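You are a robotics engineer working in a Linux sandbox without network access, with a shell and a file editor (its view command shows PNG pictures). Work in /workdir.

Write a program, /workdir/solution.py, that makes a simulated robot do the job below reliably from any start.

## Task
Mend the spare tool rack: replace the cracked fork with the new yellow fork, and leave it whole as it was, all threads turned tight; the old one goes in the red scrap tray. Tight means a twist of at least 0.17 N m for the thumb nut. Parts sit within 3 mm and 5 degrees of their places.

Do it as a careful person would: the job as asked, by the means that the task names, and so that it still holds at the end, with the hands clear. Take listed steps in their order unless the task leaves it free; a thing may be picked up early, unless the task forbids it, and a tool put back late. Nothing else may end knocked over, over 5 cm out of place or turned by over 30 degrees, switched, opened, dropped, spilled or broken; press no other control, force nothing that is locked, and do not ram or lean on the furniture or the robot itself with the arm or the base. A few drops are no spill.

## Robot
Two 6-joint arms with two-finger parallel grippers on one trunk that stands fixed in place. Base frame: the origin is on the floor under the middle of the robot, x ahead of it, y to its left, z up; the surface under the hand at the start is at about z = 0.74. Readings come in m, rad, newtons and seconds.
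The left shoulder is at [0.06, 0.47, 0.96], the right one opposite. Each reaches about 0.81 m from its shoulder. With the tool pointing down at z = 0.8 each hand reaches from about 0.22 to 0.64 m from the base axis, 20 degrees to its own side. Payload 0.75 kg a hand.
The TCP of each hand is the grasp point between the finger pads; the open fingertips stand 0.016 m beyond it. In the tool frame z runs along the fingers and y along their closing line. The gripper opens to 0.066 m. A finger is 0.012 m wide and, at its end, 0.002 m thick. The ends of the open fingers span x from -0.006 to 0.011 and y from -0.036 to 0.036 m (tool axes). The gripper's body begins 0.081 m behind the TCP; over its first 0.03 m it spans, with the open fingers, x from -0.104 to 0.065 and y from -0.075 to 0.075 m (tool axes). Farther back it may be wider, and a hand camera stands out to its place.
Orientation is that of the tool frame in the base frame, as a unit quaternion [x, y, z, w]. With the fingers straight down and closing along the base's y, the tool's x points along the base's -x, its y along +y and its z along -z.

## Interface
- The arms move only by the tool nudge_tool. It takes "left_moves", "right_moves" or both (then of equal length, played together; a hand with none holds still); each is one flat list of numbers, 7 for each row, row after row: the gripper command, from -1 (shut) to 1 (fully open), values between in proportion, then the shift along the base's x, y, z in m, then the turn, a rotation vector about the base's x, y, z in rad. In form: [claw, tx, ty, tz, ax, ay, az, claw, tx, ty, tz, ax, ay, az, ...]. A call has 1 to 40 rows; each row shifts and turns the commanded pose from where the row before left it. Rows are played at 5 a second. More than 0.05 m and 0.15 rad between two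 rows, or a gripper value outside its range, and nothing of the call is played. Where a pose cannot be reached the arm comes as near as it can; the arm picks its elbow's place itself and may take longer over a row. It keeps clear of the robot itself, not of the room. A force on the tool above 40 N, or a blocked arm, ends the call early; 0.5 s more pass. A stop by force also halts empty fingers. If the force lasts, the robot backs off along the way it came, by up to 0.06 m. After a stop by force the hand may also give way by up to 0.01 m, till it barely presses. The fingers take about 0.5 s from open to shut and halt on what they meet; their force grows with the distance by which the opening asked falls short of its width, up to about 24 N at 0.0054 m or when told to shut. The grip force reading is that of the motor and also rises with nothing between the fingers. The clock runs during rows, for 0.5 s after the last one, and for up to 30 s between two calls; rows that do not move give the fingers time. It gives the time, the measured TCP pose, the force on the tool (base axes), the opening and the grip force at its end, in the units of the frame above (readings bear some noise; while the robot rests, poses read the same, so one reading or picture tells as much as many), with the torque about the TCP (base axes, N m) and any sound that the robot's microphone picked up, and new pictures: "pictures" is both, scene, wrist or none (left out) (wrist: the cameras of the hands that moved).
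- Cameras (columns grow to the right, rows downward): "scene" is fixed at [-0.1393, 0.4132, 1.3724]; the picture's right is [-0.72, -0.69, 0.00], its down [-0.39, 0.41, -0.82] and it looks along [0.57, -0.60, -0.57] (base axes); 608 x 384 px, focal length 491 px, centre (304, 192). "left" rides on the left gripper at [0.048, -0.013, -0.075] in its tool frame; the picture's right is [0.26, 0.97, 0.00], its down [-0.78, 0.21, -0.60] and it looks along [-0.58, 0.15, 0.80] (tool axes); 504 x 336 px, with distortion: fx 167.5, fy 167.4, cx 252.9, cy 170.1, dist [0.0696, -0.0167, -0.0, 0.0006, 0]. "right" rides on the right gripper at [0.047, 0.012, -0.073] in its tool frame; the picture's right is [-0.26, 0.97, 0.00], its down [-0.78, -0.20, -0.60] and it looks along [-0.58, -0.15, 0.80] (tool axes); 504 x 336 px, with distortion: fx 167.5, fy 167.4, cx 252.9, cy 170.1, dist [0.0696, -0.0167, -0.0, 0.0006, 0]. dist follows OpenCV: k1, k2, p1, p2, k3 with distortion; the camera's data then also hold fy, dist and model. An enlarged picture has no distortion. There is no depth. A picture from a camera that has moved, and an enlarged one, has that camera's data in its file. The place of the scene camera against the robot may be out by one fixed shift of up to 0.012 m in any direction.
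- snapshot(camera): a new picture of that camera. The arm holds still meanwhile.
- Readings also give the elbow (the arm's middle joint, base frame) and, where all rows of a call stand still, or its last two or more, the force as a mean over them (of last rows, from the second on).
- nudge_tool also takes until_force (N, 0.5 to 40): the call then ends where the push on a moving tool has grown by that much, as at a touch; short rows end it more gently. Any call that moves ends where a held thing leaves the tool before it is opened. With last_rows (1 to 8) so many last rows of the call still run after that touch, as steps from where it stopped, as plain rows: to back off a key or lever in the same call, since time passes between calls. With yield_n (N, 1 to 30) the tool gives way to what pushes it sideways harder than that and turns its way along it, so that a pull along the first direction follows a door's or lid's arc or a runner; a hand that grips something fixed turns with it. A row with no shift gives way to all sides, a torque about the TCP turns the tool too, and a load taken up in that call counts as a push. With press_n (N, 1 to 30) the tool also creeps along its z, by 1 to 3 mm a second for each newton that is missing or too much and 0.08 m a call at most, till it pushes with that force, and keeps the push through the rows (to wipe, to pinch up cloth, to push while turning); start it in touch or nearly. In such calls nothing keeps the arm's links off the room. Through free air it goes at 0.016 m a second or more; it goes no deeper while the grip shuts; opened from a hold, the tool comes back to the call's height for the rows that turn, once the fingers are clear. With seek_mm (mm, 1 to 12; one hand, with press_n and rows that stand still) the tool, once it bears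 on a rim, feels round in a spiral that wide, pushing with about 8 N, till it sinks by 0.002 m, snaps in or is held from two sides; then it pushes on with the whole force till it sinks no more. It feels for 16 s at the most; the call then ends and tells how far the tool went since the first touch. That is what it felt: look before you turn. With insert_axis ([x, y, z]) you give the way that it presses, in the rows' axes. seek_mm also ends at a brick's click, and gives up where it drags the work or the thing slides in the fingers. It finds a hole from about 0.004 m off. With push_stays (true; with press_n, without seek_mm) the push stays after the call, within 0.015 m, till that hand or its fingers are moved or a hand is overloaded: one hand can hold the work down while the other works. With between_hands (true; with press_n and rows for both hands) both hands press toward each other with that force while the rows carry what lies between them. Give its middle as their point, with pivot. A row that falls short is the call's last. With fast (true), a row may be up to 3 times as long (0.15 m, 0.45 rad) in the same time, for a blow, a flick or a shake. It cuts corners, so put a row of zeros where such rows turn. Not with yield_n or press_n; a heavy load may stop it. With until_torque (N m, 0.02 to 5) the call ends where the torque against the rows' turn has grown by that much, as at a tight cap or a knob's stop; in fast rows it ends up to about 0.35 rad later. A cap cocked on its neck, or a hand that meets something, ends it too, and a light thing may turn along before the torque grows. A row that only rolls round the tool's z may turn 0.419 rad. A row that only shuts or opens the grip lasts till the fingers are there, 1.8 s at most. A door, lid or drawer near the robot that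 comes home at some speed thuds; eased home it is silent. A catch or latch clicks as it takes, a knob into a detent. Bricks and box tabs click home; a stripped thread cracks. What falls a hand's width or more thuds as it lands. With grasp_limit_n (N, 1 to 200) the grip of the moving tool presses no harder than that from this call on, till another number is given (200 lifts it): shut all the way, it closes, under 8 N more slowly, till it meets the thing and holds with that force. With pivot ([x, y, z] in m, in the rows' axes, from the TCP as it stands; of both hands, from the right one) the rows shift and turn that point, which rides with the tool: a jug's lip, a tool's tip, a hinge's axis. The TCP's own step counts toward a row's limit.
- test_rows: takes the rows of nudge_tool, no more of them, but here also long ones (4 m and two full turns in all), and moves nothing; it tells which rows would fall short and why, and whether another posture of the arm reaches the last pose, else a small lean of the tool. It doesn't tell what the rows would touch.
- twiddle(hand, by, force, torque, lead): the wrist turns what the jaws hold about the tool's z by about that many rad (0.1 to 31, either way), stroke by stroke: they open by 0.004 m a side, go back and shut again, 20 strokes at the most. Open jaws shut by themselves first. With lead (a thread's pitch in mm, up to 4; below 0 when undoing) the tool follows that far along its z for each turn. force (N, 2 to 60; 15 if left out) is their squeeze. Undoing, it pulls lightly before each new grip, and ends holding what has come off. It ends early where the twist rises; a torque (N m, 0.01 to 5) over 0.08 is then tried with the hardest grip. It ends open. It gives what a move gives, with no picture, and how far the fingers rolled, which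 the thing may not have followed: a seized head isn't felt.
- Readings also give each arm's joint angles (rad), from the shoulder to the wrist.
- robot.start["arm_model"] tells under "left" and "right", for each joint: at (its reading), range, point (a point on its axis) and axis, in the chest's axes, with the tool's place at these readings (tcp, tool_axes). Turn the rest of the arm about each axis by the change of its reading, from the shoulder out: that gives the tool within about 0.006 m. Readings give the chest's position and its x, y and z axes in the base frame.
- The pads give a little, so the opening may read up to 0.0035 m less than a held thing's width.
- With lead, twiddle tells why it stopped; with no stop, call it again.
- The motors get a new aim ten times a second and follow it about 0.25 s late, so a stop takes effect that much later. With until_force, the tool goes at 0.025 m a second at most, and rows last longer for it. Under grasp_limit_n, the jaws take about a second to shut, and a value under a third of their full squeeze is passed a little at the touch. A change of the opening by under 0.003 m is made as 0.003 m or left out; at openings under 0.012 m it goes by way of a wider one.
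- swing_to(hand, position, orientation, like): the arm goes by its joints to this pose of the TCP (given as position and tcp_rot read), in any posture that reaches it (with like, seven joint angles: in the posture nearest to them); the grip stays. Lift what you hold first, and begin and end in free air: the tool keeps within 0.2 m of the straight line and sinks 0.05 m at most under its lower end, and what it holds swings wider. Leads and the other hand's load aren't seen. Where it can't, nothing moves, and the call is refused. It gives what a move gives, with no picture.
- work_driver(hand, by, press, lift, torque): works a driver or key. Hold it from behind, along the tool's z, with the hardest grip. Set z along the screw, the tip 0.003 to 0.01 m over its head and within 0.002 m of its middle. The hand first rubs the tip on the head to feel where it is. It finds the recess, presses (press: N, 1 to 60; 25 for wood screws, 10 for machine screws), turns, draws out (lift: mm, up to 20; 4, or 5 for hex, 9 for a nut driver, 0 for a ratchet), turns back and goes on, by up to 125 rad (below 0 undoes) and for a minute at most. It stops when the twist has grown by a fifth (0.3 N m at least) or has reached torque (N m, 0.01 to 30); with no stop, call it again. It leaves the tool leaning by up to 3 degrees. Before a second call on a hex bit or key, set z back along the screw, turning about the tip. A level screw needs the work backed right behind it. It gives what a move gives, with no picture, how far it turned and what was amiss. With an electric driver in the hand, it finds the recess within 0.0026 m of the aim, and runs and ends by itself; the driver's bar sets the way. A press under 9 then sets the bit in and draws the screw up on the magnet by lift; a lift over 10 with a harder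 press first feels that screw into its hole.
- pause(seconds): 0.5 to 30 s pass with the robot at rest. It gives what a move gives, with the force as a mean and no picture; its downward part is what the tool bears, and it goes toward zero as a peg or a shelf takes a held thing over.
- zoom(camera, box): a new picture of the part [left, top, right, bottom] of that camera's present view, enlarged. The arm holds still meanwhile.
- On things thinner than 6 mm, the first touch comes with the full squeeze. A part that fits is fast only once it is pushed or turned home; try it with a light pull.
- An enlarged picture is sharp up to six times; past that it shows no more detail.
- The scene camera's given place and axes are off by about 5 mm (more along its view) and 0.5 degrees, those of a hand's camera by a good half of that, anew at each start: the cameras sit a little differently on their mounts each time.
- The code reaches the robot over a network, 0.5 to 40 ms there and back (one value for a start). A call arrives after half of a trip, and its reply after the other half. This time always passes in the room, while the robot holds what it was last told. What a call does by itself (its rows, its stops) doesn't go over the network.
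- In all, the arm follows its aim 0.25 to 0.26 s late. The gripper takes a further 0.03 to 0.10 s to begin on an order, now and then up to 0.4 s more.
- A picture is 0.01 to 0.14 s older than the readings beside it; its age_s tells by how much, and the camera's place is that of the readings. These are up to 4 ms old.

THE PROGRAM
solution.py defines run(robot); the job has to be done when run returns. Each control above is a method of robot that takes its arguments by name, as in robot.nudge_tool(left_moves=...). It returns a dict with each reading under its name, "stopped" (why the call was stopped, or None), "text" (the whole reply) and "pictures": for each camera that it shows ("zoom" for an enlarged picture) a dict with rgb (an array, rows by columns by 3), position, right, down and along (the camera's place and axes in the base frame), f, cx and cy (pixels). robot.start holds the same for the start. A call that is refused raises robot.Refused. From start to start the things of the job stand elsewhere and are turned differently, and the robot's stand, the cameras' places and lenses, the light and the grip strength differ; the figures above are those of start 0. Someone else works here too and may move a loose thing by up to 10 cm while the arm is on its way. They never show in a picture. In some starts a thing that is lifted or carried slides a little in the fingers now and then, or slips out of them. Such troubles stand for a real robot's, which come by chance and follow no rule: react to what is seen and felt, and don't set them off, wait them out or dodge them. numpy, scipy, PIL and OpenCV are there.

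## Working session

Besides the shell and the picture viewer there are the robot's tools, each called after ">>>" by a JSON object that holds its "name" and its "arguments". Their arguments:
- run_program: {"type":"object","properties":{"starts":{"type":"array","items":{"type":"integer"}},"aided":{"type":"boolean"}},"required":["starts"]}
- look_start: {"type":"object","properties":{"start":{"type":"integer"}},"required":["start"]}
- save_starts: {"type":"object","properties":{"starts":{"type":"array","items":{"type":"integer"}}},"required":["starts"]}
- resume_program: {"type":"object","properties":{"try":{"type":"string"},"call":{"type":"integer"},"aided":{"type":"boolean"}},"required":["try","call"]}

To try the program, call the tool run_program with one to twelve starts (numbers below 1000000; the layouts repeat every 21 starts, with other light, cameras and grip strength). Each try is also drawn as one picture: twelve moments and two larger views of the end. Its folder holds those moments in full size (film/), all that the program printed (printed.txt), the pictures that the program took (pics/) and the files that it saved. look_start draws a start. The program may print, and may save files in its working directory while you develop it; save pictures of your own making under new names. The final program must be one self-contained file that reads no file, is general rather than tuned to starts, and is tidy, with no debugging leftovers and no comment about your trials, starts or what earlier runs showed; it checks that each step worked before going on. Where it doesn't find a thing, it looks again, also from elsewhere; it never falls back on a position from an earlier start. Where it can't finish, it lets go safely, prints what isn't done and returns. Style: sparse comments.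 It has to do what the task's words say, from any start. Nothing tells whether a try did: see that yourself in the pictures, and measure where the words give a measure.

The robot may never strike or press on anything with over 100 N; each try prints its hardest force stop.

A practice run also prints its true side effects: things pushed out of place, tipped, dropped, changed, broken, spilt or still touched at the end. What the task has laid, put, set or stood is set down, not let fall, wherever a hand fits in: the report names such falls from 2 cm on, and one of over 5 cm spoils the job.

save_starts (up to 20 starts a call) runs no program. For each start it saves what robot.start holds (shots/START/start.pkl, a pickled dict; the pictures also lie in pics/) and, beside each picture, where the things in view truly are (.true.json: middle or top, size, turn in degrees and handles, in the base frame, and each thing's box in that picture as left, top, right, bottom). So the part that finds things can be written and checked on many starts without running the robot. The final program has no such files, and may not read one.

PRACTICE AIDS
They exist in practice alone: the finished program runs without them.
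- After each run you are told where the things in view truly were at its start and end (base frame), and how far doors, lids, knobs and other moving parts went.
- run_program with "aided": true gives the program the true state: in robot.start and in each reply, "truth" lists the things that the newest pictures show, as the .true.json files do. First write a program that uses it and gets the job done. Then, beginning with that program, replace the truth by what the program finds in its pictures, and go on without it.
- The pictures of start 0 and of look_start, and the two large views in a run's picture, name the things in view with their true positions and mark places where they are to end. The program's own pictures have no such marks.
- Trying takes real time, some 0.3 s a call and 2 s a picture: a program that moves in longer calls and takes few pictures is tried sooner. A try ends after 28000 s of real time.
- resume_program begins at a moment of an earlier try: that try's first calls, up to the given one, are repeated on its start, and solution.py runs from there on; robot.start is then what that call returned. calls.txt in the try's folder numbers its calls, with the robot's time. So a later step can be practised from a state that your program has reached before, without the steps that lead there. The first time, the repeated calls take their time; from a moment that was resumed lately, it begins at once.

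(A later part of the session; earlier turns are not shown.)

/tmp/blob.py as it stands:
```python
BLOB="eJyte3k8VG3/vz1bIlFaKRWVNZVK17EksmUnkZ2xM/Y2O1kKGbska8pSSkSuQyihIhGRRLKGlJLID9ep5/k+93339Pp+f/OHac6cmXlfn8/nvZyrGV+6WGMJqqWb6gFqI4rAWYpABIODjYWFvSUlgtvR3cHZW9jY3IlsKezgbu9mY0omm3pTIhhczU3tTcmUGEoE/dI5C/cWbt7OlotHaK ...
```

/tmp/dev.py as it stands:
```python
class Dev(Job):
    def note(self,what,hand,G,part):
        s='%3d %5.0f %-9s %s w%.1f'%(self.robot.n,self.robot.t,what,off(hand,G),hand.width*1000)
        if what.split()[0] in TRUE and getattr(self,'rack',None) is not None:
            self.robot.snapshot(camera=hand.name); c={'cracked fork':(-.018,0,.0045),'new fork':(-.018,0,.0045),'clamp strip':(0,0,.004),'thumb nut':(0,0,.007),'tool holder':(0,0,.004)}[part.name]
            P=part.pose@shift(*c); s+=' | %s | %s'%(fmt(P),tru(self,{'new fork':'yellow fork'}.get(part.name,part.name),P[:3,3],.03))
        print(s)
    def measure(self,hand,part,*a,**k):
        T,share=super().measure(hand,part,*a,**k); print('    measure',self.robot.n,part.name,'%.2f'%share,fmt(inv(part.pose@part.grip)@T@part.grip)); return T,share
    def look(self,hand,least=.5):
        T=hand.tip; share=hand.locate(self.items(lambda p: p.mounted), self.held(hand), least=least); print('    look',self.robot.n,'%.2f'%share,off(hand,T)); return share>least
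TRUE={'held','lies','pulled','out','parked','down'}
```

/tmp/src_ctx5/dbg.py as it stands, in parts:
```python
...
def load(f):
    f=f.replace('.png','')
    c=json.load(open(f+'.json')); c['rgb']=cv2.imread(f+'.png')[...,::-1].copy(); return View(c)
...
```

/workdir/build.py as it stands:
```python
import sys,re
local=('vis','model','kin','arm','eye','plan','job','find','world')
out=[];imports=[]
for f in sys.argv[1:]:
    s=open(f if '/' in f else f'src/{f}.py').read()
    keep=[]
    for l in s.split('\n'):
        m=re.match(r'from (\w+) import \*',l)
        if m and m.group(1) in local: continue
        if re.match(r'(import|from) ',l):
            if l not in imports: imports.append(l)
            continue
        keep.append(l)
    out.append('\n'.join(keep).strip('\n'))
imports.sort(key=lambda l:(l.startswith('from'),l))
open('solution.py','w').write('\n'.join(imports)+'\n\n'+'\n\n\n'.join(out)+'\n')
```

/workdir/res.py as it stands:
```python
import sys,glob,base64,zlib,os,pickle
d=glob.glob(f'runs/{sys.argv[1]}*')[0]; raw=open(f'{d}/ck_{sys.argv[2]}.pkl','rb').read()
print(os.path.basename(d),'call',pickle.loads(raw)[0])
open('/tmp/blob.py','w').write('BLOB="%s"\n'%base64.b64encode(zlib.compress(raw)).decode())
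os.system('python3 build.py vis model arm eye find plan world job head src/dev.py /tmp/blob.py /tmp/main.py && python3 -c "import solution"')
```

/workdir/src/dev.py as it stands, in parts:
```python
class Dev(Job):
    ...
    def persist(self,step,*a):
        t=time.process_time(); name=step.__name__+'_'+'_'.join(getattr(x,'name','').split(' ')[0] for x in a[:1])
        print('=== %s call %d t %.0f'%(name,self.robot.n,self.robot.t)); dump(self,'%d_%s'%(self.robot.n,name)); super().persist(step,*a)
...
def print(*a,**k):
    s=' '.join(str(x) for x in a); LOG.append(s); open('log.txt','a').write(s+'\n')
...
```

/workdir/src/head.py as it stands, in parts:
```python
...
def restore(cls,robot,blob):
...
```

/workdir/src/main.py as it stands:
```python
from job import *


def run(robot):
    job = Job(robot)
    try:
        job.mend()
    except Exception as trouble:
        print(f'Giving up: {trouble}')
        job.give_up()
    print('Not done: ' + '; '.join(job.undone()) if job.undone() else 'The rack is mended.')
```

```bash
cd /workdir && cat /tmp/mc.py; grep -c . /tmp/mcnut.txt; grep -c " ok " /tmp/mcnut.txt; grep -v " ok " /tmp/mcnut.txt | grep -v "^the thumb" | head -50; cat logsum.py; cat src/sim.py src/mock.py
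```

```text
import sys; sys.path.insert(0,'src')
from sim import *
from multiprocessing import Pool
def fork(a):
    s,k=a; w=make(s,Dry); w.setup(); rng=np.random.default_rng([s,k]); T0=w.new.T
    things=Room([i for i in w.items(lambda p:p is not w.new) if i[0] is not TABLE_TOP]+KEEP_OUT)
    while k:
        a=rng.uniform(0,7); r=rng.uniform(.03,.1); c=shift(-.018)
        T=shift(r*np.cos(a),r*np.sin(a))@T0@c@turn(z=rng.uniform(-.5,.5))@inv(c)
        P=apply(T,points_of(w.new.items())); m=(T@c)[:3,3]
        if not(things.distance(P).min()<.003 or m[0]<-.22 or m[1]>.33 or m[0]>.1): w.new.T=T; break
    p=fmt(w.new.T); t=time.process_time()
    try: w.persist(w.stage,w.new,w.rack_options(w.new)); res='ok'
    except Trouble as e: res=f'FAIL {e}'
    return f'{s} {k} {res} {p} cpu {time.process_time()-t:.0f} worst {w.worst[0]*1000:.0f} '+' '.join(w.log[:12])
def nut(a):
    s,k=a; w=make(s,Dry); w.setup(); rng=np.random.default_rng([s,k])
    w.persist(w.stage,w.new,w.rack_options(w.new)); w.persist(w.pull_holder); w.persist(w.offer_holder); w.persist(w.hand_over,w.helper); w.persist(w.hold_aside)
    for part in (*w.nuts,w.strip,w.old): w.persist(w.dismount,part)
    w.persist(w.mount,w.new); w.persist(w.mount,w.strip); out=[]; n=w.nuts[0]; q=w.worker.q.copy()
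    things=Room([i for i in w.items(lambda p:p is not n) if i[0] is not TABLE_TOP]+KEEP_OUT)
    for k in range(6):
        while True:
            T=shift(rng.uniform(-.23,-.05),rng.uniform(-.12,.12)-.05*w.worker.sign,TABLE_Z)@turn(z=rng.uniform(0,7))
            if things.distance(T[None,:3,3]).min()>.012: break
        n.T,n.hold=T,None; n.rest([0,1,1,1,2,2][k]); w.log=[]; w.worst=1,None; w.worker.q=q; t=time.process_time()
        try: w.persist(w.fetch,n,w.rack_options(n)); res='ok'
        except Trouble as e: res=f'FAIL {e}'
        out.append(f'{s} lie {[0,1,1,1,2,2][k]} {res} {fmt(T)} cpu {time.process_time()-t:.0f} worst {w.worst[0]*1000:.0f} '+' '.join(w.log[:12]))
    return '\n'.join(out)
if __name__=='__main__':
    f=eval(sys.argv[1]); ks=eval(sys.argv[2]); ss=eval(sys.argv[3]) if len(sys.argv)>3 else range(21)
    with Pool(2) as p:
        for o in p.imap(f,[(s,k) for s in ss for k in ks]): print(o,flush=True)
153
99
0 lie 1 FAIL the thumb nut lies out of reach [ -61.7   25.8 -105. ] [0.  0.  1.1] cpu 4 worst 1000 
1 lie 1 FAIL the thumb nut lies out of reach [ -59.2    4.8 -105. ] [  0.    0.  169.8] cpu 6 worst 1000 
1 lie 1 FAIL the thumb nut lies out of reach [ -81.    28.2 -105. ] [  -0.    -0.  -139.6] cpu 6 worst 1000 
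2 lie 1 FAIL the thumb nut lies out of reach [-111.7   64.9 -105. ] [ 0.   0.  60.2] cpu 7 worst 1000 
3 lie 2 FAIL the thumb nut lies out of reach [ -57.9 -101.8 -105. ] [ -0.   -0.  -99.9] cpu 51 worst 1000 
4 lie 0 FAIL the thumb nut lies out of reach [ -60.2  -47.3 -105. ] [ 0.   0.  31.5] cpu 40 worst 1000 
5 lie 1 FAIL the thumb nut lies out of reach [ -50.1   86.6 -105. ] [ 0.   0.  94.1] cpu 4 worst 1000 
6 lie 1 FAIL the thumb nut lies out of reach [-108.6  -90.8 -105. ] [  0.    0.  -87.3] cpu 5 worst 1000 
7 lie 1 FAIL the thumb nut lies out of reach [-145.8  -97.3 -105. ] [  0.    0.  111.7] cpu 4 worst 1000 
8 lie 1 FAIL the thumb nut lies out of reach [-143.8 -112.1 -105. ] [  0.    0.  103.1] cpu 5 worst 1000 
9 lie 0 FAIL the thumb nut lies out of reach [ -73.4 -101.2 -105. ] [  -0.    -0.  -118.1] cpu 18 worst 1000 
9 lie 1 FAIL the thumb nut lies out of reach [ -75.1   50.4 -105. ] [ 0.   0.  10.7] cpu 3 worst 1000 
10 lie 0 FAIL the thumb nut lies out of reach [ -57.9  -20.2 -105. ] [  0.    0.  -27.7] cpu 38 worst 1000 
10 lie 1 FAIL the thumb nut lies out of reach [ -57.8  128.1 -105. ] [  0.    0.  135.6] cpu 4 worst 1000 
10 lie 2 FAIL the thumb nut lies out of reach [ -62.   -35.2 -105. ] [  0.   0. -61.] cpu 48 worst 1000 
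12 lie 1 FAIL the thumb nut lies out of reach [ -75.5 -169.3 -105. ] [  -0.    -0.  -142.8] cpu 2 worst 1000 
13 lie 1 FAIL the thumb nut lies out of reach [ -52.7 -101.3 -105. ] [  0.    0.  -33.7] cpu 3 worst 1000 
14 lie 1 FAIL the thumb nut lies out of reach [ -75.2   83.9 -105. ] [  -0.    -0.  -140.1] cpu 4 worst 1000 
15 lie 1 FAIL the thumb nut lies out of reach [ -54.3  117.6 -105. ] [  0.    0.  -21.6] cpu 4 worst 1000 
16 lie 0 FAIL the thumb nut lies out of reach [-128.    33.4 -105. ] [ 0.   0.  37.7] cpu 69 worst 1000 
16 lie 1 FAIL the thumb nut lies out of reach [-167.3   79.2 -105. ] [0.  0.  8.7] cpu 7 worst 1000 
16 lie 1 FAIL the thumb nut lies out of reach [ -72.6  135.  -105. ] [ 0.   0.  17.8] cpu 6 worst 1000 
16 lie 1 FAIL the thumb nut lies out of reach [ -85.6  -25.6 -105. ] [  0.   0. -81.] cpu 6 worst 1000 
16 lie 2 FAIL the thumb nut lies out of reach [-202.1   96.  -105. ] [ 0.   0.  24.5] cpu 105 worst 1000 
16 lie 2 FAIL the thumb nut lies out of reach [ -52.7   89.2 -105. ] [ 0.   0.  65.6] cpu 93 worst 1000 
18 lie 1 FAIL the thumb nut lies out of reach [ -66.7   43.3 -105. ] [ 0.   0.  20.3] cpu 3 worst 1000 
19 lie 1 FAIL the thumb nut lies out of reach [ -89.4   59.3 -105. ] [  0.   0. 125.] cpu 4 worst 1000 
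import sys,glob,re
for d in sorted(glob.glob(f'runs/{sys.argv[1]}*')):
    try: L=open(d+'/log.txt').read().split('\n')
    except OSError: continue
    steps=[(m.group(1),int(m.group(2))) for l in L if (m:=re.match(r'=== (\w+) call (\d+)',l))]
    end=[l for l in L if l.startswith(('DONE','FAILED'))]
    n=int(end[0].split()[-2]) if end else 0
    short=lambda s:''.join(w[:3] for w in s.split('_'))
    print(d[5:],' '.join(f'{short(a)}:{(steps[i+1][1] if i+1<len(steps) else n)-b}' for i,(a,b) in enumerate(steps)),end[0][:70] if end else '')
    call=0
    for l in L:
        m=re.match(r' *(\d+) +\d+ ',l)
        if m: call=m.group(1)
        elif l and not re.match(r'( |===|DONE|FAILED|Traceback|During|<run)',l) or 'SOUND' in l: print('     ',call,re.sub(r' \(the readings.*|; the commanded.*|stopped in | \(\w+ hand\)','',l)[:100])
"""Kinematic dry run of the whole plan."""
from mock import *
import job, traceback
class Dry(Job):
    verbose=False
    def setup(w):
        w.worst=(1,None); w.moves=0; w.log=[]
        for h in w.hands:
            def follow(path,width=None,h=h,**k):
                h.q=path[-1].copy(); h.cmd=h.q.copy(); h.read=h.fk(h.q); w.moves+=1
                if width is not None: h.grip(width)
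                return True
            def grip(width,h=h,**k):
                h.width=width if width>0 else w.expect; return h.width
            h.follow,h.grip,h.relax,h.swing=follow,grip,lambda:None,lambda q,h=h:h.follow([q])
            h.look=lambda *a:None; h.width=OPEN
    def travel(w,hand,T,width=None):
        room=w.room(hand); ex=points_of(w.held(hand)); wd=max(hand.width,width or 0); path=room.route(hand,T,wd,ex)
        c=min(room.clearance(hand,q,wd,ex) for q in path)
        if c<w.worst[0]: w.worst=c,w.step
        hand.follow(path,width=width)
    def look(w,*a): return True
    def measure(w,hand,part,*a,**k): return part.pose,1.
    def spot(w,*a): return True
    def prepare(w): return True
    def take(w,part,grasp): w.expect=grasp.width; w.log.append(f'{grasp.hand.name[0]}:{part.name.split()[0]}'); return super().take(part,grasp)
    def lower(w,hand,G,depth):
        p=[p for p in w.parts if p.hand is hand][0]; z=w.floor
        hand.move(raised(hand.tip,z-p.pose[2,3])); return True
    def set_down(w,part,T): w.floor=T[2,3]; w.log.append('(%d,%d)'%tuple(T[:2,3]*1000)); return super().set_down(part,T)
    def put_on(w,part,seat,yaw=0.): w.floor=seat; return super().put_on(part,seat,yaw)
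    def reach_nut(w,nut,plan): w.expect=.02; w.off=True; return super().reach_nut(nut,plan)
    def start_nut(w,nut): w.off=False; return super().start_nut(nut)
    def comes_off(w,nut): return True
    def twist_nut(w,nut,plan): return .3,1
    def grip_holder(w,g): w.expect=g.width; return super().grip_holder(g)
    def hand_over(w,hand):
        r=super().hand_over(hand); w.log.append('meet(%d,%d) L%.2f q4 %.1f'%(*w.holder.pose[:2,3]*1000,w.lever(hand,w.holder.pose),hand.q[4])); return r
    def hold_aside(w):
        r=super().hold_aside(); w.log.append('aside(%d,%d) L%.2f'%(*w.holder.pose[:2,3]*1000,w.lever(w.helper,w.holder.pose))); return r
    def holder_yaw(w,hand): w.yaws=getattr(w,'yaws',0)+1; return 30 if w.yaws==1 else 0
    def look_for(w,hands,part,place):
        T=w.tray0 if part is w.tray else w.where[part]; r=super().look_for(hands,part,place); part.T=T; return r
    def search(w,hands,part): w.tray0=w.tray.T; w.where={part:part.T}; lie=part.lie; super().search(hands,part); part.rest(lie)
    def examine(w,hands,nut): pass
    def regroup(w): raise
    def drag(w,fork):
        ok=super().drag(fork); w.log.append(f'drag {ok}')
        if ok: fork.T=shift(np.copysign(.04,-.17-fork.T[0,3]))@fork.T
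        return ok
    def persist(w,step,*a):
        w.step=step.__name__+' '+' '.join(getattr(x,'name','') for x in a[:1]); t=time.process_time(); super().persist(step,*a)
        if w.verbose: print(w.step,'%.1f'%(time.process_time()-t),w.log[-2:])
def dry(s,change=None):
    w=make(s,Dry); w.setup(); t=time.process_time()
    if w.new.T is None: w.new.T=shift(-.15,.2,TABLE_Z)
    if change: change(w)
    try: w.mend(); res='ok'
    except Trouble as e: res=f'FAIL in {w.step}: {e}'+(traceback.format_exc() if Dry.verbose else '')
    print(s,w.worker.name,res,'cpu %.0f'%(time.process_time()-t),'worst %.1f %s'%(w.worst[0]*1000,w.worst[1]),' '.join(w.log),flush=True)
if __name__=='__main__':
    Dry.verbose=len(sys.argv)==2
    for s in sys.argv[1:]: dry(int(s))
import sys,json,pickle,time; sys.path.insert(0,'src')
from job import *
np.set_printoptions(precision=1,suppress=True,linewidth=170)
def truth(s):
    out=[]
    for c in ('scene','left','right'): out+=json.load(open(f'shots/{s}/pics/000_{c}.true.json'))['things']
    f=[t for t in out if t['name']=='cracked fork'][0]; P=lambda f:pose(None,f['centre'])@turn(z=np.radians(f['yaw']-90))@shift(.018,0,-.004)
    n=[t for t in out if t['name']=='yellow fork' and t['centre'][2]<.8]
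    return P(f),(inv(P(f))@P(n[0]) if n else None)
class R:
    def __init__(s,st): s.start=pickle.load(open(f'shots/{st}/start.pkl','rb'))
def make(s,cls=Job):
    w=cls(R(s)); rack,new=truth(s)
    for h in w.hands: h.base=inv(rack); h.q=h.solve(tool((.26,-.36*h.sign,1.08),0,10)); h.cmd=h.q.copy(); h.read=h.fk(h.q)
    w.new.T=None if new is None else level(new,TABLE_Z); w.tray.T=shift(-.097,-.283,TABLE_Z); w.assign_hands(); return w
def load_ck(run,name,start,cls=Job):
    import glob
    n,st=pickle.load(open(glob.glob(f'runs/{run}*')[0]+f'/ck_{name}.pkl','rb')); w=cls(R(start)); objs=[w]+w.hands+w.parts
    for o,d in zip(objs,st):
        for k,v in d.items():
            tag=v[0] if isinstance(v,tuple) and v and isinstance(v[0],str) else None
            setattr(o,k,objs[v[1]] if tag=='@' else Grasp(objs[v[1]],*v[2:]) if tag=='G' else v)
    for n in w.nuts: n.rest(n.lie)
    return w
def fmt(T):
    v=untwist(T); return '%s %s'%(v[:3]*1000, np.degrees(v[3:]))
```

```bash
cd /workdir && ls runs/045_start116 | head -50; grep -n "bring_holder" -A25 runs/045_start116/log.txt | head -60; grep -n "^ *95[0-9]\|^95[0-9]" runs/045_start116/calls.txt | cut -c1-300
```

```text
calls.txt
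cams.pkl
ck_108_offer_holder_.pkl
ck_110_hand_over_left.pkl
ck_128_hold_aside_.pkl
ck_131_dismount_thumb.pkl
ck_223_dismount_thumb.pkl
ck_323_dismount_clamp.pkl
ck_365_dismount_cracked.pkl
ck_413_mount_new.pkl
ck_478_mount_clamp.pkl
ck_49_stage_new.pkl
ck_530_tighten_thumb.pkl
ck_699_tighten_thumb.pkl
ck_90_pull_holder_.pkl
ck_932_bring_holder_.pkl
film
film.png
log.txt
pics
printed.txt
servo.pkl
solution.py
587:=== bring_holder_ call 932 t 1976
588-    look 941 0.61 [-0.1  0.3  0.1] [ 0.2 -0.  -0. ]
589-    measure 942 tool holder 0.73 [-2.4 -0.4 -3.5] [ 0.9  0.1 -0.2]
590-    measure 947 tool holder 0.57 [ 0.  0. -0.] [ 0.  0. -0.]
591-952  2030 true at   [-0.4 -0.2 -0.8] [0.2 0.1 0. ] w49.7 | [-170.4   -7.7    8.2] [-0.3 -0.5 -1.2] | ['[-167.   -8.    7.] yaw 166 tilt 179']
592-954  2032 true gripped [-0.5 -0.3 -1.4] [0.1 0.1 0.2] w29.7 | [-170.5   -7.7    8. ] [-0.3 -0.6 -1.5] | ['[-167.   -8.    7.] yaw 166 tilt 179']
593-   SOUND 958 ['heard: thud']
594-left hand: stopped in row 1 (right hand): the held thing left the tool; the commanded pose is now the measured one
595-the tool holder is not where it should be
596-Traceback (most recent call last):
597-  File "solution.py", line 1364, in persist
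598-    if step(*arguments):
599-       ~~~~^^^^^^^^^^^^
600:  File "solution.py", line 1845, in bring_holder
601-    return self.hand_over(self.worker)
602-           ~~~~~~~~~~~~~~^^^^^^^^^^^^^
603-  File "solution.py", line 1824, in hand_over
604-    self.check_hold(hand)
605-    ~~~~~~~~~~~~~~~^^^^^^
606-  File "solution.py", line 980, in check_hold
607-    raise Lost(part)
608-<run_path>.Lost: the tool holder is not where it should be
609-
610-During handling of the above exception, another exception occurred:
611-
612-Traceback (most recent call last):
613-  File "solution.py", line 2166, in main
614-    try: w.mend()
615-         ~~~~~~^^
616-  File "solution.py", line 2036, in mend
617-    self.return_holder()
618-    ~~~~~~~~~~~~~~~~~~^^
619-  File "solution.py", line 1942, in return_holder
620-    self.persist(step)
621-    ~~~~~~~~~~~~^^^^^^
622-  File "solution.py", line 2131, in persist
623-    print('=== %s call %d t %.0f'%(name,self.robot.n,self.robot.t)); dump(self,'%d_%s'%(self.robot.n,name)); super().persist(step,*a)
624-                                                                                                             ~~~~~~~~~~~~~~~^^^^^^^^^
625-  File "solution.py", line 1368, in persist
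950:950 2027.9 s nudge_tool
951:951 2028.6 s swing_to
952:952 2030.0 s nudge_tool
953:953 2030.0 s snapshot
954:954 2031.5 s nudge_tool
955:955 2031.6 s snapshot
956:956 2032.3 s nudge_tool
957:957 2033.1 s nudge_tool
958:958 2034.3 s nudge_tool
959:959 2035.1 s swing_to
```

```bash
cd /workdir && cat > /tmp/sv.py <<'E'
import sys,pickle,glob,numpy as np
np.set_printoptions(precision=1,suppress=True,linewidth=200)
d=glob.glob(f'runs/{sys.argv[1]}*')[0]; a,b=int(sys.argv[2]),int(sys.argv[3])
f=open(d+'/servo.pkl','rb')
while True:
    try: r=pickle.load(f)
    except EOFError: break
    if a<=r['n']<=b:
        if r.get('swing'): print(r['n'],r['name'],'swing',(r['q']-r['q0'])*1000); continue
        print(r['n'],r['name'],'w%.1f'%(r['width']*1000),'F',r['force'],'tip',r['tip'][:3,3]*1000,'dq',(r['q']-r['q0'])*1000,'ok',r['ok'],'load',r['load'], '' if r['ok'] else r['text'][:200].replace('\n',' | '))
E
python3 /tmp/sv.py 045_start116 930 965; cat runs/045_start116/printed.txt | tail; ls runs/045_start116/pics | tail; grep -n "true at\|true gripped\|true handed" runs/045_start11[6-9]/log.txt runs/045_start12*/log.txt | cut -c1-220
```

```text
930 right w19.6 F [ 0.5  1.3 -0.7] tip [  0.4 -22.3  25.5] dq [-0.1 -0.1  0.2  0.3 -0.2 -2.9] ok True load 0.0 
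931 right w33.6 F [ 0.2  0.  -1.6] tip [  0.5 -22.3  25.7] dq [-0.1  0.3 -1.2  0.   0.9 -0.1] ok True load 0.0 
932 right w33.6 F [-0.8 -2.1 -7.8] tip [  0.7 -22.1  52.8] dq [  0.4 -14.1 -63.3  -0.   72.9   2.3] ok True load 0.0 
933 right swing [-0.1  0.3 -3.2  0.   2.9 -0.1]
935 right w33.6 F [6.3 6.9 4.9] tip [-218.2 -362.   224.5] dq [ -191.  -1401.   1252.7  -114.    228.3   709.3] ok True load 0.0 
936 left swing [0. 0. 0. 0. 0. 0.]
938 left w11.5 F [-4.4  6.6 -2.4] tip [-169.2   -9.    80.9] dq [ 639.5  554.6 -707.  -104.5 -197.4  675.2] ok True load 4.5 
939 right w33.6 F [ -2.  -10.3   2.5] tip [-212.3  -23.3   61. ] dq [  862.4   916.1   -37.7 -1316.4  -664.8  1428.3] ok True load 0.0 
940 right w49.7 F [ 0.5 -1.3 -0.5] tip [-212.3  -23.1   61. ] dq [-0.3 -0.2  0.2 -0.6 -1.1 -1.5] ok True load 0.0 
943 right w49.7 F [ -2.1 -10.3   3.6] tip [-187.4  -13.    38.7] dq [-64.7  78.1 -35.4 -81.5 -54.2  64.5] ok True load 0.0 
944 right swing [-0.6 -0.3  0.4 -2.2 -1.6  2.2]
945 right w49.7 F [ 1.2 -1.7  2.7] tip [-186.5  -13.7   39. ] dq [-0.3  0.7 -0.3  1.7  5.9  4.6] ok True load 0.0 
946 right w49.7 F [-0.2  3.4 -1.4] tip [-187.3  -14.1   37.5] dq [  0.7   1.1  -2.2  12.9  -2.1 -14.1] ok True load 0.0 
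948 right w49.7 F [ -2.9 -11.1   4.5] tip [-168.    -4.9   24.2] dq [-47.4  56.  -43.5 -47.1 -40.   13.8] ok True load 0.0 
949 right w49.7 F [2.1 2.4 4.1] tip [-167.2   -7.5   22.5] dq [ 1.4  4.6  3.9 -3.6 12.7  6.9] ok True load 0.0 
950 right w49.7 F [ 0.4  1.6 -6.8] tip [-166.4   -4.6   26.5] dq [  0.5  -1.3 -10.8   3.1   3.3   1. ] ok True load 0.0 
951 right swing [ 0.1 -0.5 -1.   1.5  0.1 -2. ]
952 right w49.7 F [ 0.7  8.5 -0.8] tip [-167.8   -6.5   23.5] dq [ 0.2 -0.3 12.6 -9.3 -5.9  6.3] ok True load 0.0 
954 right w29.7 F [ 1.7  3.9 -0.3] tip [-168.    -6.7   22.9] dq [-0.6 -0.1  1.4 -0.7 -2.6 -0.4] ok True load 0.0 
956 right w29.4 F [-0.8 -2.  -2.4] tip [-168.4   -6.9   23.9] dq [ 2.8 -0.6 -0.4  2.1  6.6 -0.4] ok True load 4.5 
957 left w11.5 F [-0.3  0.6 -4.7] tip [-169.3   -9.6   76.8] dq [ 0.2  0.2 -0.7 -8.4  1.5  3.9] ok True load 0.0 
959 left swing [-0.6  1.2 -0.7 -0.7  3.6  0.5]
959 left w22.4 F [-1.8  3.3 -3.4] tip [-170.2   -9.8   76.9] dq [-0.3  1.5 -2.4  4.1  5.8 -2.4] ok False load 0.0 time_s: 2035.1 | left_position: [0.2978, -0.0013, 0.9391] | left_tcp_rot: [0.766, 0.583, -0.205, 0.176] | left_ft_force: [-1.8, 3.3, -3.4] | left_torque: [-0.18, -0.1, 0.11] | left_width: 0.0224 | left_grasp_forc
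960 left w30.4 F [ 3.4 -4.1  0.2] tip [-170.1   -9.8   77. ] dq [ 0.9 -1.3  1.7 -2.  -3.   1.1] ok True load 0.0 
961 left w30.4 F [ 1.7 -2.1 -7. ] tip [-162.7   25.6  137.8] dq [ -61.2 -137.    -1.2  -23.   150.3   15.9] ok True load 0.0 
962 right w0.0 F [ 0.9 -0.8  3.2] tip [-167.4   -6.5   25.4] dq [ 0.1 -0.6  1.9 -3.  -1.1  4. ] ok True load 0.0 
963 right w11.9 F [1.  3.4 1.6] tip [-168.    -5.8   24.3] dq [ 0.2  1.9 -2.7  4.8 -3.8 -4.8] ok True load 0.0 
964 right w11.9 F [ 2.1 12.  -6.4] tip [-200.2  -22.4   36.6] dq [ 77.6 -74.3  72.9  76.2  56.4 -29.8] ok True load 0.0 
965 right swing [  0.2 -14.2   0.3   2.1   0.5  -2.2]
FAILED Gone('the tool holder is lost') ['the tool holder is not in its seat'] 971 2061.8 | cpu 119
954_right.json
954_right.png
966_right.json
966_right.png
974_right.json
974_right.png
982_right.json
982_right.png
990_right.json
990_right.png
runs/045_start116/log.txt:55:119   296 true at   [-0.1  0.7 -0.9] [-0.  -0.1 -0. ] w30.1 | [-169.5   -4.3   14.8] [-0.8 -0.3 -0.7] | ['[-170.   -4.   14.] yaw -180 tilt 179']
runs/045_start116/log.txt:56:121   297 true gripped [-0.3  0.3 -0.9] [-0.  -0.1 -0. ] w11.9 | [-169.2   -4.5   14.9] [-0.8 -0.3 -0.7] | ['[-170.   -4.   13.] yaw -180 tilt 180']
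runs/045_start116/log.txt:57:127   304 true handed [ 0.5 -0.1  0. ] [-0.1 -0.3 -0.2] w11.9 | [-168.7   -4.7   13.9] [-0.9 -0.4 -0.7] | ['[-168.   -5.   14.] yaw 179 tilt 179']
runs/045_start116/log.txt:591:952  2030 true at   [-0.4 -0.2 -0.8] [0.2 0.1 0. ] w49.7 | [-170.4   -7.7    8.2] [-0.3 -0.5 -1.2] | ['[-167.   -8.    7.] yaw 166 tilt 179']
runs/045_start116/log.txt:592:954  2032 true gripped [-0.5 -0.3 -1.4] [0.1 0.1 0.2] w29.7 | [-170.5   -7.7    8. ] [-0.3 -0.6 -1.5] | ['[-167.   -8.    7.] yaw 166 tilt 179']
runs/045_start117/log.txt:59:130   291 true at   [-0.2  0.5 -0.1] [-0.1 -0.4 -0.9] w30.6 | [-171.2   -3.3   13.6] [-0.3  0.1 -0.3] | ['[-171.   -2.   12.] yaw -180 tilt 179']
runs/045_start117/log.txt:60:132   292 true gripped [-0.1  0.3 -0.2] [ 0.  -0.3 -0.9] w11.9 | [-171.2   -3.3   13.8] [-0.3  0.1 -0.3] | ['[-171.   -2.   13.] yaw -180 tilt 179']
runs/045_start117/log.txt:61:138   299 true handed [ 0.8 -0.8  0.7] [-0.  -0.6 -0.8] w11.9 | [-170.5   -4.5   12.5] [-0.6  0.1 -0.4] | ['[-169.   -3.   13.] yaw 179 tilt 179']
runs/045_start117/log.txt:592:1061  2153 true at   [ 0.6 -0.1  1. ] [-0.  -0.3  0. ] w50.0 | [-166.    -6.4   13. ] [-0.9 -0.8  0. ] | ['[-165.   -5.   12.] yaw 168 tilt 178']
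runs/045_start117/log.txt:593:1063  2155 true gripped [0.6 0.7 0.8] [ 0.1 -0.   0. ] w29.6 | [-165.6   -6.5   12.9] [-1.  -0.9  0. ] | ['[-165.   -5.   11.] yaw 168 tilt 178']
runs/045_start117/log.txt:594:1069  2161 true handed [0.8 1.1 2.3] [ 0.6 -0.2 -0.4] w29.6 | [-165.7   -5.4   13.9] [-0.9 -1.  -0.1] | ['[-165.   -5.   13.] yaw 167 tilt 178']
runs/045_start118/log.txt:59:119   257 true at   [ 0.8  0.6 -0.3] [ 0.1 -0.2 -0.1] w30.7 | [-201.7   -2.6   14.9] [ 0.9 -1.5 -1.2] | ['[-200.   -3.   14.] yaw 179 tilt 177']
runs/045_start118/log.txt:60:121   258 true gripped [ 1.   0.1 -0.1] [ 0.2 -0.5 -0.2] w11.9 | [-201.4   -2.7   15.1] [ 0.9 -1.5 -1.4] | ['[-200.   -3.   14.] yaw 179 tilt 178']
runs/045_start118/log.txt:61:127   265 true handed [ 1.7 -0.1  0.2] [ 0.1 -0.7  0. ] w11.9 | [-199.7   -3.1   13.9] [ 0.8 -1.5 -1.2] | ['[-199.   -3.   14.] yaw 179 tilt 177']
runs/045_start118/log.txt:1192:1680  2980 true at   [-1.1  0.5 -1.3] [ 0.1  0.5 -0.1] w49.9 | [-197.    -6.5   13. ] [ 0.8 -2.  -0.9] | ['[-197.   -7.   12.] yaw 169 tilt 178']
runs/045_start118/log.txt:1193:1682  2980 true gripped [-0.6  0.2 -1.6] [ 0.2  0.5 -0.1] w29.9 | [-197.2   -6.5   12.9] [ 0.8 -1.9 -0.8] | ['[-197.   -6.   12.] yaw 169 tilt 178']
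runs/045_start118/log.txt:1194:1688  2987 true handed [-0.7  0.2 -1.2] [ 0.2  0.4 -0.3] w29.9 | [-197.    -5.7   14.5] [ 0.8 -2.  -0.9] | ['[-197.   -6.   12.] yaw 169 tilt 178']
runs/045_start119/log.txt:96:206   460 true at   [-0.1  0.5 -1. ] [-0.1  0.1 -0.5] w30.0 | [-169.4  -89.4   13.7] [-0.7 -1.7  0.3] | ['[-169.  -90.   13.] yaw -180 tilt 177']
runs/045_start119/log.txt:97:208   462 true gripped [-0.4  0.7 -1.2] [ 0.   0.3 -0.5] w12.1 | [-169.5  -89.4   13.6] [-0.7 -1.7  0.3] | ['[-169.  -90.   13.] yaw -180 tilt 178']
runs/045_start119/log.txt:98:214   468 true handed [ 0.4  1.2 -0.7] [ 0.   0.  -0.7] w12.0 | [-168.8  -88.5   14.8] [-0.8 -1.6  0.1] | ['[-169.  -89.   14.] yaw -180 tilt 179']
runs/045_start119/log.txt:624:947  2032 true at   [-1.3  0.  -1.4] [0.  0.3 0.1] w50.2 | [-167.   -85.6   11.3] [-0.7 -1.8  0.3] | ['[-166.  -86.   10.] yaw -166 tilt 179']
runs/045_start119/log.txt:625:949  2033 true gripped [-1.2 -0.1 -1.9] [-0.1  0.5  0.1] w30.0 | [-167.   -86.1   11. ] [-0.9 -1.8  0.2] | ['[-166.  -87.    9.] yaw -166 tilt 179']
runs/045_start119/log.txt:626:955  2040 true handed [-0.4  0.3 -0.4] [-0.3  0.2  0.5] w30.0 | [-166.5  -85.9   13.2] [-0.8 -2.   0.4] | ['[-165.  -87.   11.] yaw -166 tilt 179']
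runs/045_start120/log.txt:55:125   292 true at   [-0.1  0.1  0.4] [ 0.1  0.1 -0.2] w30.0 | [-200.3  -31.6   14.7] [-1.  -2.2 -0.1] | ['[-199.  -33.   15.] yaw -180 tilt 177']
runs/045_start120/log.txt:56:127   293 true gripped [-0.2  0.   0.4] [ 0.   0.1 -0.1] w11.8 | [-200.3  -31.6   14.6] [-1.  -2.2 -0.1] | ['[-199.  -33.   15.] yaw -180 tilt 177']
runs/045_start120/log.txt:57:133   299 true handed [0.  0.2 1.1] [ 0.2 -0.1  0.2] w11.8 | [-199.9  -31.3   15.5] [-1.  -2.3  0. ] | ['[-199.  -33.   16.] yaw -180 tilt 177']
runs/045_start121/log.txt:53:120   293 true at   [-0.5 -0.2 -0.8] [-0.   0.1 -0.2] w30.0 | [-199.7 -211.8   15.9] [ -0.7  -1.1 -39.8] | ['[-199.  -212.1   14. ] yaw 141 tilt 179']
runs/045_start121/log.txt:54:122   294 true gripped [-0.5 -0.3 -1. ] [ 0.1  0.  -0.2] w11.6 | [-200.  -211.8   15.7] [ -0.7  -1.1 -39.8] | ['[-199.  -212.1   14. ] yaw 140 tilt 178']
runs/045_start121/log.txt:55:128   300 true handed [ 0.4 -0.4 -0.9] [ 0.  -0.1 -0.3] w11.6 | [-199.5 -211.9   16.8] [ -0.6  -1.1 -39.8] | ['[-199.  -212.1   15. ] yaw 140 tilt 179']
runs/045_start121/log.txt:495:760  1728 true at   [-0.5 -0.4 -0.1] [-0.3  0.2  0.1] w49.8 | [-194.7 -212.6   15.3] [ -1.1  -1.2 -40. ] | ['[-194.8 -212.1   14. ] yaw 137 tilt 178']
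runs/045_start121/log.txt:496:762  1729 true gripped [-0.1 -0.2 -0.3] [-0.2  0.3  0.3] w29.8 | [-194.6 -212.5   15.2] [ -1.1  -1.4 -39.9] | ['[-195.5 -211.4   14. ] yaw 137 tilt 179']
runs/045_start121/log.txt:497:768  1736 true handed [ 0.4 -0.2 -0.1] [-0.2  0.4  0.4] w29.8 | [-195.  -212.4   16.8] [ -1.1  -1.2 -39.9] | ['[-194.8 -212.1   15. ] yaw 137 tilt 179']
runs/045_start122/log.txt:61:125   314 true at   [0.9 0.3 0.4] [-0.  -0.3 -0.4] w31.0 | [-168.8   31.4   14.1] [ 0.5 -2.1 -0.7] | ['[-168.   32.   13.] yaw 179 tilt 177']
runs/045_start122/log.txt:62:127   315 true gripped [ 0.9 -0.1  0.4] [ 0.1 -0.3 -0.1] w11.9 | [-168.7   31.2   14. ] [ 0.6 -2.  -0.8] | ['[-168.   31.   13.] yaw 179 tilt 178']
runs/045_start122/log.txt:63:133   322 true handed [1.5 0.2 0.7] [ 0.  -0.6  0. ] w11.9 | [-167.6   31.1   14.8] [ 0.7 -2.1 -0.6] | ['[-167.   31.   13.] yaw 179 tilt 178']
runs/045_start123/log.txt:61:137   289 true at   [0.2 0.4 0.4] [-0.  -0.4 -0.2] w30.0 | [-201.9   -2.5   14.9] [ 0.7 -1.  -0.7] | ['[-201.   -2.   15.] yaw 179 tilt 178']
runs/045_start123/log.txt:62:139   290 true gripped [0.2 0.2 0.5] [-0.  -0.4 -0.2] w11.8 | [-201.7   -2.8   15.1] [ 0.7 -1.1 -0.8] | ['[-201.   -3.   15.] yaw 179 tilt 179']
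runs/045_start123/log.txt:63:145   296 true handed [ 0.9 -1.5  2. ] [-0.2 -0.7 -0. ] w11.8 | [-200.8   -3.9   14.4] [ 0.4 -1.1 -0.8] | ['[-200.   -4.   16.] yaw 179 tilt 178']
runs/045_start123/log.txt:780:1314  2387 true at   [ 0.1 -0.5  1.1] [-0.4 -0.3  0.2] w49.8 | [-198.9   -6.1   11.4] [ 0.7 -1.  -0.7] | ['[-198.   -5.   10.] yaw 167 tilt 179']
runs/045_start123/log.txt:781:1316  2388 true gripped [ 0.3 -0.4  1.1] [-0.4 -0.3  0.2] w29.2 | [-198.9   -5.8   11.2] [ 0.8 -1.  -0.7] | ['[-198.   -5.   10.] yaw 167 tilt 179']
runs/045_start123/log.txt:782:1322  2394 true handed [ 0.8 -0.4  1.5] [-0.5 -0.5  0.2] w29.2 | [-198.5   -6.4   12.4] [ 0.6 -1.2 -0.7] | ['[-197.   -6.   10.] yaw 167 tilt 179']
runs/045_start124/log.txt:42: 79   198 true at   [-0.7 -0.2 -0.8] [-0.1  0.1 -0. ] w30.0 | [-199.5  -31.6   13.2] [-0.6 -2.4  0.6] | ['[-199.  -32.   13.] yaw -179 tilt 177']
runs/045_start124/log.txt:43: 81   199 true gripped [ 0.3 -0.6 -0.6] [ 0.  -0.   0.1] w12.0 | [-199.5  -31.6   13.1] [-0.6 -2.4  0.6] | ['[-199.  -32.   13.] yaw -179 tilt 178']
runs/045_start124/log.txt:44: 87   206 true handed [0.8 0.2 0.2] [ 0.1 -0.4  0.3] w12.0 | [-198.4  -31.3   13.7] [-0.7 -2.5  0.5] | ['[-199.  -31.   13.] yaw -179 tilt 178']
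runs/045_start125/log.txt:55:115   284 true at   [ 0.5 -0.1  0.1] [-0.1 -0.4  0.2] w30.0 | [-198.9  -32.4   16. ] [-0.3 -1.5  0.3] | ['[-198.  -32.   14.] yaw -180 tilt 177']
runs/045_start125/log.txt:56:117   285 true gripped [ 0.9 -0.8 -0.1] [-0.1 -0.4  0.2] w11.5 | [-199.1  -32.5   15.9] [-0.3 -1.5  0.3] | ['[-198.  -32.   14.] yaw -180 tilt 178']
runs/045_start125/log.txt:57:123   291 true handed [ 1.8 -0.1  0.8] [ 0.2 -0.6  0.1] w11.5 | [-196.9  -31.7   17. ] [-0.3 -1.6  0.2] | ['[-197.  -31.   15.] yaw -180 tilt 178']
runs/045_start125/log.txt:460:804  1859 true at   [-0.5 -0.2  0.2] [-0.3  0.1  0.1] w49.8 | [-195.7  -26.1   15.2] [ 0.3 -1.5  0.2] | ['[-195.  -27.   14.] yaw -178 tilt 178']
runs/045_start125/log.txt:461:806  1860 true gripped [ 0.2 -0.3 -0.2] [-0.2 -0.   0. ] w30.0 | [-195.2  -26.3   15.1] [ 0.3 -1.5  0.2] | ['[-195.  -27.   14.] yaw -178 tilt 178']
runs/045_start125/log.txt:462:812  1867 true handed [ 1.1 -0.2  1.2] [-0.2 -0.4  0.3] w30.0 | [-195.3  -26.6   16.2] [ 0.3 -1.6  0.2] | ['[-194.  -26.   15.] yaw -178 tilt 178']
```

```bash
cd /workdir && python3 logsum.py 045; python3 logsum.py 033 | cut -c1-160 | grep -v "^start" | sort | uniq -c | sort -rn | head -0; grep -l "left the tool" runs/*/log.txt | while read f; do echo $f $(grep -c "left the tool" $f) $(grep -B12 "left the tool" $f | grep "^===\| held \| lift " | tail -1 | cut -c1-40) $(grep -A1 "left the tool" $f | grep "is not where" | tr '\n' ';'); done
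```

```text
045_start116 stanew:41 pulhol:18 offhol:2 hanovelef:18 holasi:3 disthu:92 disthu:100 discla:42 discra:48 mounew:65 moucla:52 tigthu:169 tigthu:233 brihol:39 FAILED Gone('the tool holder is lost') ['the tool holder is not in its
      954    SOUND 958 ['heard: thud']
      954 left hand: row 1: the held thing left the tool
      954 the tool holder is not where it should be
045_start117 stanew:47 pulhol:17 offhol:2 hanovelef:20 holasi:4 disthu:113 disthu:92 discla:49 discra:55 mounew:80 moucla:56 tigthu:233 tigthu:225 brihol:24 hanhol:36 seahol:143 dis:2 DONE [] 1251 2438.4
045_start118 stanew:37 pulhol:18 offhol:2 hanovelef:18 holasi:3 disthu:183 disthu:182 discla:44 discra:56 mounew:77 moucla:57 tigthu:345 tigthu:585 brihol:29 hanhol:31 seahol:143 dis:2 DONE [] 1865 3260.4
045_start119 stanew:127 pulhol:14 offhol:2 hanoverig:17 holasi:3 disthu:66 disthu:75 discla:40 discra:37 mounew:56 moucla:49 tigthu:206 tigthu:178 brihol:31 hanhol:36 seahol:48 dis:46 DONE [] 1086 2240.1
      81 a pose is out of reach
      137 left hand: row 6: the held thing left the tool
      137 the new fork is not where it should be
045_start120 stanew:43 pulhol:18 offhol:2 hanoverig:20 holasi:3 disthu:75 disthu:80 discla:55 discra:46 mounew:463 FAILED Trouble('the fingers do not get hold of the new fork') ['the cr
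      493 the fingers do not get hold of the new fork
      589 left hand: row 5: the held thing left the tool
      589 the new fork is not where it should be
      709 the fingers do not get hold of the new fork
045_start121 stanew:42 pulhol:14 offhol:2 hanoverig:19 holasi:3 disthu:61 disthu:60 discla:37 discra:45 mounew:48 moucla:45 tigthu:162 tigthu:154 brihol:25 hanhol:46 seahol:69 dis:2 DONE [] 886 1901.8
045_start122 stanew:45 pulhol:21 offhol:2 hanovelef:17 holasi:3 disthu:80 disthu:72 discla:38 discra:45 mounew:50 moucla:48 tigthu:37 FAILED Trouble('the thumb nut lies out of reach') ['the thumb nuts are
      202 right hand: row 17: the held thing left the tool
      202 the thumb nut is not where it should be
      469 the thumb nut lies out of reach
      469 the thumb nut lies out of reach
045_start123 stanew:52 pulhol:17 offhol:2 hanovelef:24 holasi:4 disthu:122 disthu:254 discla:75 discra:48 mounew:56 moucla:96 tigthu:260 tigthu:239 brihol:23 hanhol:33 seahol:99 dis:2 DONE [] 1457 2598.4
      473 right hand: row 4: the held thing left the tool
      475 the thumb nut is not where it should be
045_start124 stanew:0 pulhol:14 offhol:2 hanoverig:19 holasi:4 disthu:68 disthu:70 discla:44 discra:40 mounew:316 FAILED Trouble('the fingers do not get hold of the new fork') ['the cr
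      403 the fingers do not get hold of the new fork
      499 the fingers do not get hold of the new fork
045_start125 stanew:38 pulhol:12 offhol:2 hanoverig:19 holasi:4 disthu:70 disthu:73 discla:39 discra:41 mounew:49 moucla:57 tigthu:130 tigthu:202 brihol:24 hanhol:36 seahol:94 dis:47 DONE [] 990 2150.0
      583 the thumb nut is not where it should be
runs/020_start1/log.txt 2 left hand: stopped in row 4 (left hand):
runs/025_start1/log.txt 2 left hand: stopped in row 4 (left hand):
runs/026_start3/log.txt 1 left hand: stopped in row 18 (left hand) the thumb nut is not where it should be;
runs/027_start25/log.txt 1 left hand: stopped in row 25 (left hand) the tool holder is not where it should be;
runs/030_start16/log.txt 1 left hand: stopped in row 5 (left hand):
runs/032_start106/log.txt 1 left hand: stopped in row 1 (left hand):
runs/033_start100/log.txt 1 left hand: stopped in row 27 (left hand)
runs/033_start101/log.txt 1 right hand: stopped in row 4 (right hand
runs/033_start102/log.txt 1 right hand: stopped in row 25 (right han the thumb nut is not where it should be;
runs/033_start103/log.txt 2 left hand: stopped in row 4 (left hand): the thumb nut is not where it should be;
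runs/033_start104/log.txt 1 left hand: stopped in row 6 (left hand): the thumb nut is not where it should be;
runs/033_start105/log.txt 2 right hand: stopped in row 1 (right hand the thumb nut is not where it should be;
runs/033_start106/log.txt 1 left hand: stopped in row 4 (left hand):
runs/033_start107/log.txt 1 left hand: stopped in row 4 (left hand):
runs/033_start109/log.txt 1 right hand: stopped in row 4 (right hand
runs/034_start106/log.txt 1 left hand: stopped in row 4 (left hand):
runs/039_start102/log.txt 1 right hand: stopped in row 11 (right han
runs/041_start102/log.txt 1 right hand: stopped in row 5 (right hand
runs/045_start116/log.txt 1 left hand: stopped in row 1 (right hand) the tool holder is not where it should be;
runs/045_start119/log.txt 1 left hand: stopped in row 6 (left hand): the new fork is not where it should be;
runs/045_start120/log.txt 1 left hand: stopped in row 5 (left hand): the new fork is not where it should be;
runs/045_start122/log.txt 1 right hand: stopped in row 17 (right han the thumb nut is not where it should be;
runs/045_start123/log.txt 1 right hand: stopped in row 4 (right hand
```

View /workdir/runs/045_start116/pics/954_right.png

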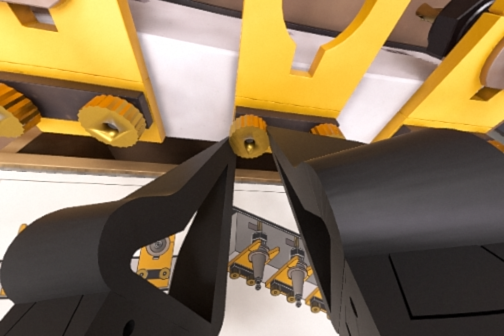

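```bash
cd /workdir && cat /tmp/main.py; cat runs/045_start116/pics/954_right.json | head -30; sed -n 1,140p src/vis.py
```

```text
def main(robot):
    w=restore(Dev,robot,BLOB); h=w.worker; part=w.new
    grasp=w.best_grasp(part.T,w.rack_options(part),w.rooms(part))[1]; hover=part.height+.005-grasp.T[2,3]
    for k,dy in enumerate((0,1,-1,2,-2,0)):
        for back in (.06,.025,0)[min(k,1):]:
            G=raised(part.T@grasp.T,hover)@shift(z=-back)
            if back: w.approach(h,G,grasp.opening)
            else: h.settle(G,.001)
            w.sight(h,part)
        G=part.T@grasp.T@shift(y=dy*MM)
        h.sink(raised(G,hover-.001)); a=fmt(inv(part.T@grasp.T)@h.tip); h.move(G,.003)
        print('PROBE',dy,w.robot.n,a,fmt(inv(part.T@grasp.T)@h.tip),h.torque@h.read[:3,0],np.round(h.q,2).tolist())
        T,share=w.measure(h,part,LOOSE); 
        if k==0:
            h.look(TIPS); w.keep(h,part,T)
        h.move(raised(h.tip,.02),.005)
    print('DONE')
{"position": [0.4019, -0.0329, 0.9497], "right": [-0.202, 0.978, 0.0528], "down": [0.6545, 0.0946, 0.7501], "along": [0.7286, 0.1861, -0.6592], "f": 167.5, "cx": 252.9, "cy": 170.1, "fy": 167.4, "dist": [0.0696, -0.0167, -0.0, 0.0006, 0], "model": "radial", "age_s": 0.032}import cv2
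import numpy as np
from scipy.ndimage import map_coordinates
from scipy.spatial import ConvexHull
from scipy.spatial.transform import Rotation as Rot

MM = 0.001
UNKNOWN, YELLOW, ORANGE, BRASS, DARK, WHITE, STEEL, TABLE, FINGER, RED = range(10)
# Look of each material: yellowness, log brightness, redness, and how far that brightness can be trusted.
LOOKS = np.array([[.2, 0, 0, 0], [1.05, .5, 0, .7], [.95, .2, 0, .6], [1., -.1, 0, .5], [.05, -.9, 0, 1], [0, .5, 0, .8],
                  [.2, -.1, 0, .4], [.35, 0, 0, .8], [.05, -1.4, 0, 1], [.55, 0, .6, .5]])


def pose(R=None, p=(0, 0, 0)):
    T = np.eye(4)
    T[:3, 3] = p
    if R is not None:
        T[:3, :3] = R
    return T


def shift(x=0., y=0., z=0.):
    return pose(None, (x, y, z))


def turn(x=0., y=0., z=0.):
    return pose(cv2.Rodrigues(np.array([x, y, z], float))[0])


def raised(T, height):
    return shift(z=height) @ T


def twist(v):
    return pose(turn(*v[3:])[:3, :3], v[:3])


def untwist(T):
    return np.r_[T[:3, 3], Rot.from_matrix(T[:3, :3]).as_rotvec()]


def inv(T):
    return pose(T[:3, :3].T, -T[:3, :3].T @ T[:3, 3])


def apply(T, P):
    return np.asarray(P) @ T[:3, :3].T + T[:3, 3]


def first(pair):
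    return pair[0]


def spread_of(*sigmas):
    return np.diag(np.square(sigmas))


class Mesh:
    """Closed surface of flat faces, wound anticlockwise as seen from outside; given in mm."""

    def __init__(self, verts, faces, look, trust=1.):
        self.verts, self.faces, self.look, self.trust = np.array(verts, float) * MM, faces, look, trust
        self.centres = np.array([self.verts[f].mean(0) for f in faces])
        n = np.array([np.cross(self.verts[f], self.verts[np.roll(f, -1)]).sum(0) for f in faces])
        self.normals = n / np.linalg.norm(n, axis=1)[:, None]
        owner = {(a, b): k for k, f in enumerate(faces) for a, b in zip(f, np.roll(f, -1))}
        self.edges = np.array([(a, b, k, owner[b, a]) for (a, b), k in owner.items() if (b, a) in owner])


def loft(rings, look, trust=1.):
    n, m = len(rings[0]), len(rings)
    faces = [list(range(n))[::-1], list(range(n * (m - 1), n * m))]
    faces += [[j * n + i, j * n + (i + 1) % n, (j + 1) * n + (i + 1) % n, (j + 1) * n + i]
              for j in range(m - 1) for i in range(n)]
    return Mesh(np.concatenate(rings), faces, look, trust)


def prism(outline, z0, z1, look, trust=1.):
    return loft([[(x, y, z) for x, y in outline] for z in (z0, z1)], look, trust)


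def box(x0, x1, y0, y1, z0, z1, look, trust=1.):
    return prism([(x0, y0), (x1, y0), (x1, y1), (x0, y1)], z0, z1, look, trust)


def lathe(profile, look, trust=1., n=20, at=(0, 0)):
    a = np.arange(n) * 2 * np.pi / n
    return loft([np.c_[at[0] + r * np.cos(a), at[1] + r * np.sin(a), np.full(n, z)] for r, z in profile], look, trust)


def hull(points, look, trust=1.):
    P = np.array(points, float)
    H = ConvexHull(P)
    faces = [list(f if np.cross(P[f[1]] - P[f[0]], P[f[2]] - P[f[0]]) @ e[:3] > 0 else f[::-1])
             for f, e in zip(H.simplices, H.equations)]
    return Mesh(P, faces, look, trust)


class View:
    """An undistorted picture with the camera's reported pose."""

    def __init__(self, pic):
        self.rgb, self.f = np.asarray(pic['rgb']), pic['f']
        self.c = np.array([pic['cx'], pic['cy']]) - .5
        if pic.get('dist') is not None:
            K = np.array([[self.f, 0, self.c[0]], [0, pic.get('fy', self.f), self.c[1]], [0, 0, 1]])
            new = np.array([[self.f, 0, self.c[0]], [0, self.f, self.c[1]], [0, 0, 1]])
            self.rgb = cv2.undistort(self.rgb, K, np.array(pic['dist'], float), None, new)
        axes = np.array([pic['right'], pic['down'], pic['along']], float).T
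        self.T = pose(Rot.from_matrix(axes).as_matrix(), pic['position'])
        self.h, self.w = self.rgb.shape[:2]
        r, g, b = np.moveaxis(cv2.GaussianBlur(self.rgb.astype(np.float32), (0, 0), .8), 2, 0)
        light = (r + g + b) / 3 + 14
        glare = np.clip((g - 215) / 40, 0, 1) * np.clip((g - b - 20) / 40, 0, 1)
        self.yellow = np.maximum(((r + g) / 2 - b) / light, .9 * glare)
        self.red, self.bright = (r - g) / light, np.log(light)

    def project(self, P):
        return self.f * P[..., :2] / np.maximum(P[..., 2:], 1e-3) + self.c

    def inside(self, uv, margin=2):
        return (uv > margin).all(-1) & (uv < (self.w - 1 - margin, self.h - 1 - margin)).all(-1)


def render(view, items):
    """Index and inverse depth of the nearest of the (mesh, pose in the camera) items at each pixel."""
    index = np.full((view.h, view.w), -1, np.int16)
    near = np.zeros((view.h, view.w), np.float32)
    xs, ys = (np.arange(view.w) - view.c[0]) / view.f, (np.arange(view.h) - view.c[1]) / view.f
    for k, (mesh, T) in enumerate(items):
        P = apply(T, mesh.verts)
        uv = view.project(P)
        if P[:, 2].max() < .01 or (uv.max(0) < 0).any() or (uv.min(0) > (view.w, view.h)).any():
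            continue
        N = mesh.normals @ T[:3, :3].T
        d = (N * apply(T, mesh.centres)).sum(1)
        for j in np.flatnonzero(d < -1e-6):
            Q = P[mesh.faces[j]]
            if Q[:, 2].min() < .008:
                Q = clip_near(Q, .008)
```

```bash
cd /workdir && cat > /tmp/main.py <<'E'
def main(robot):
    w=restore(Dev,robot,BLOB)
    w.persist(w.bring_holder)
    print('DONE',w.worker.width)
E
python3 res.py 045_start116 932_bring_holder_
```

```text
045_start116 call 932
```

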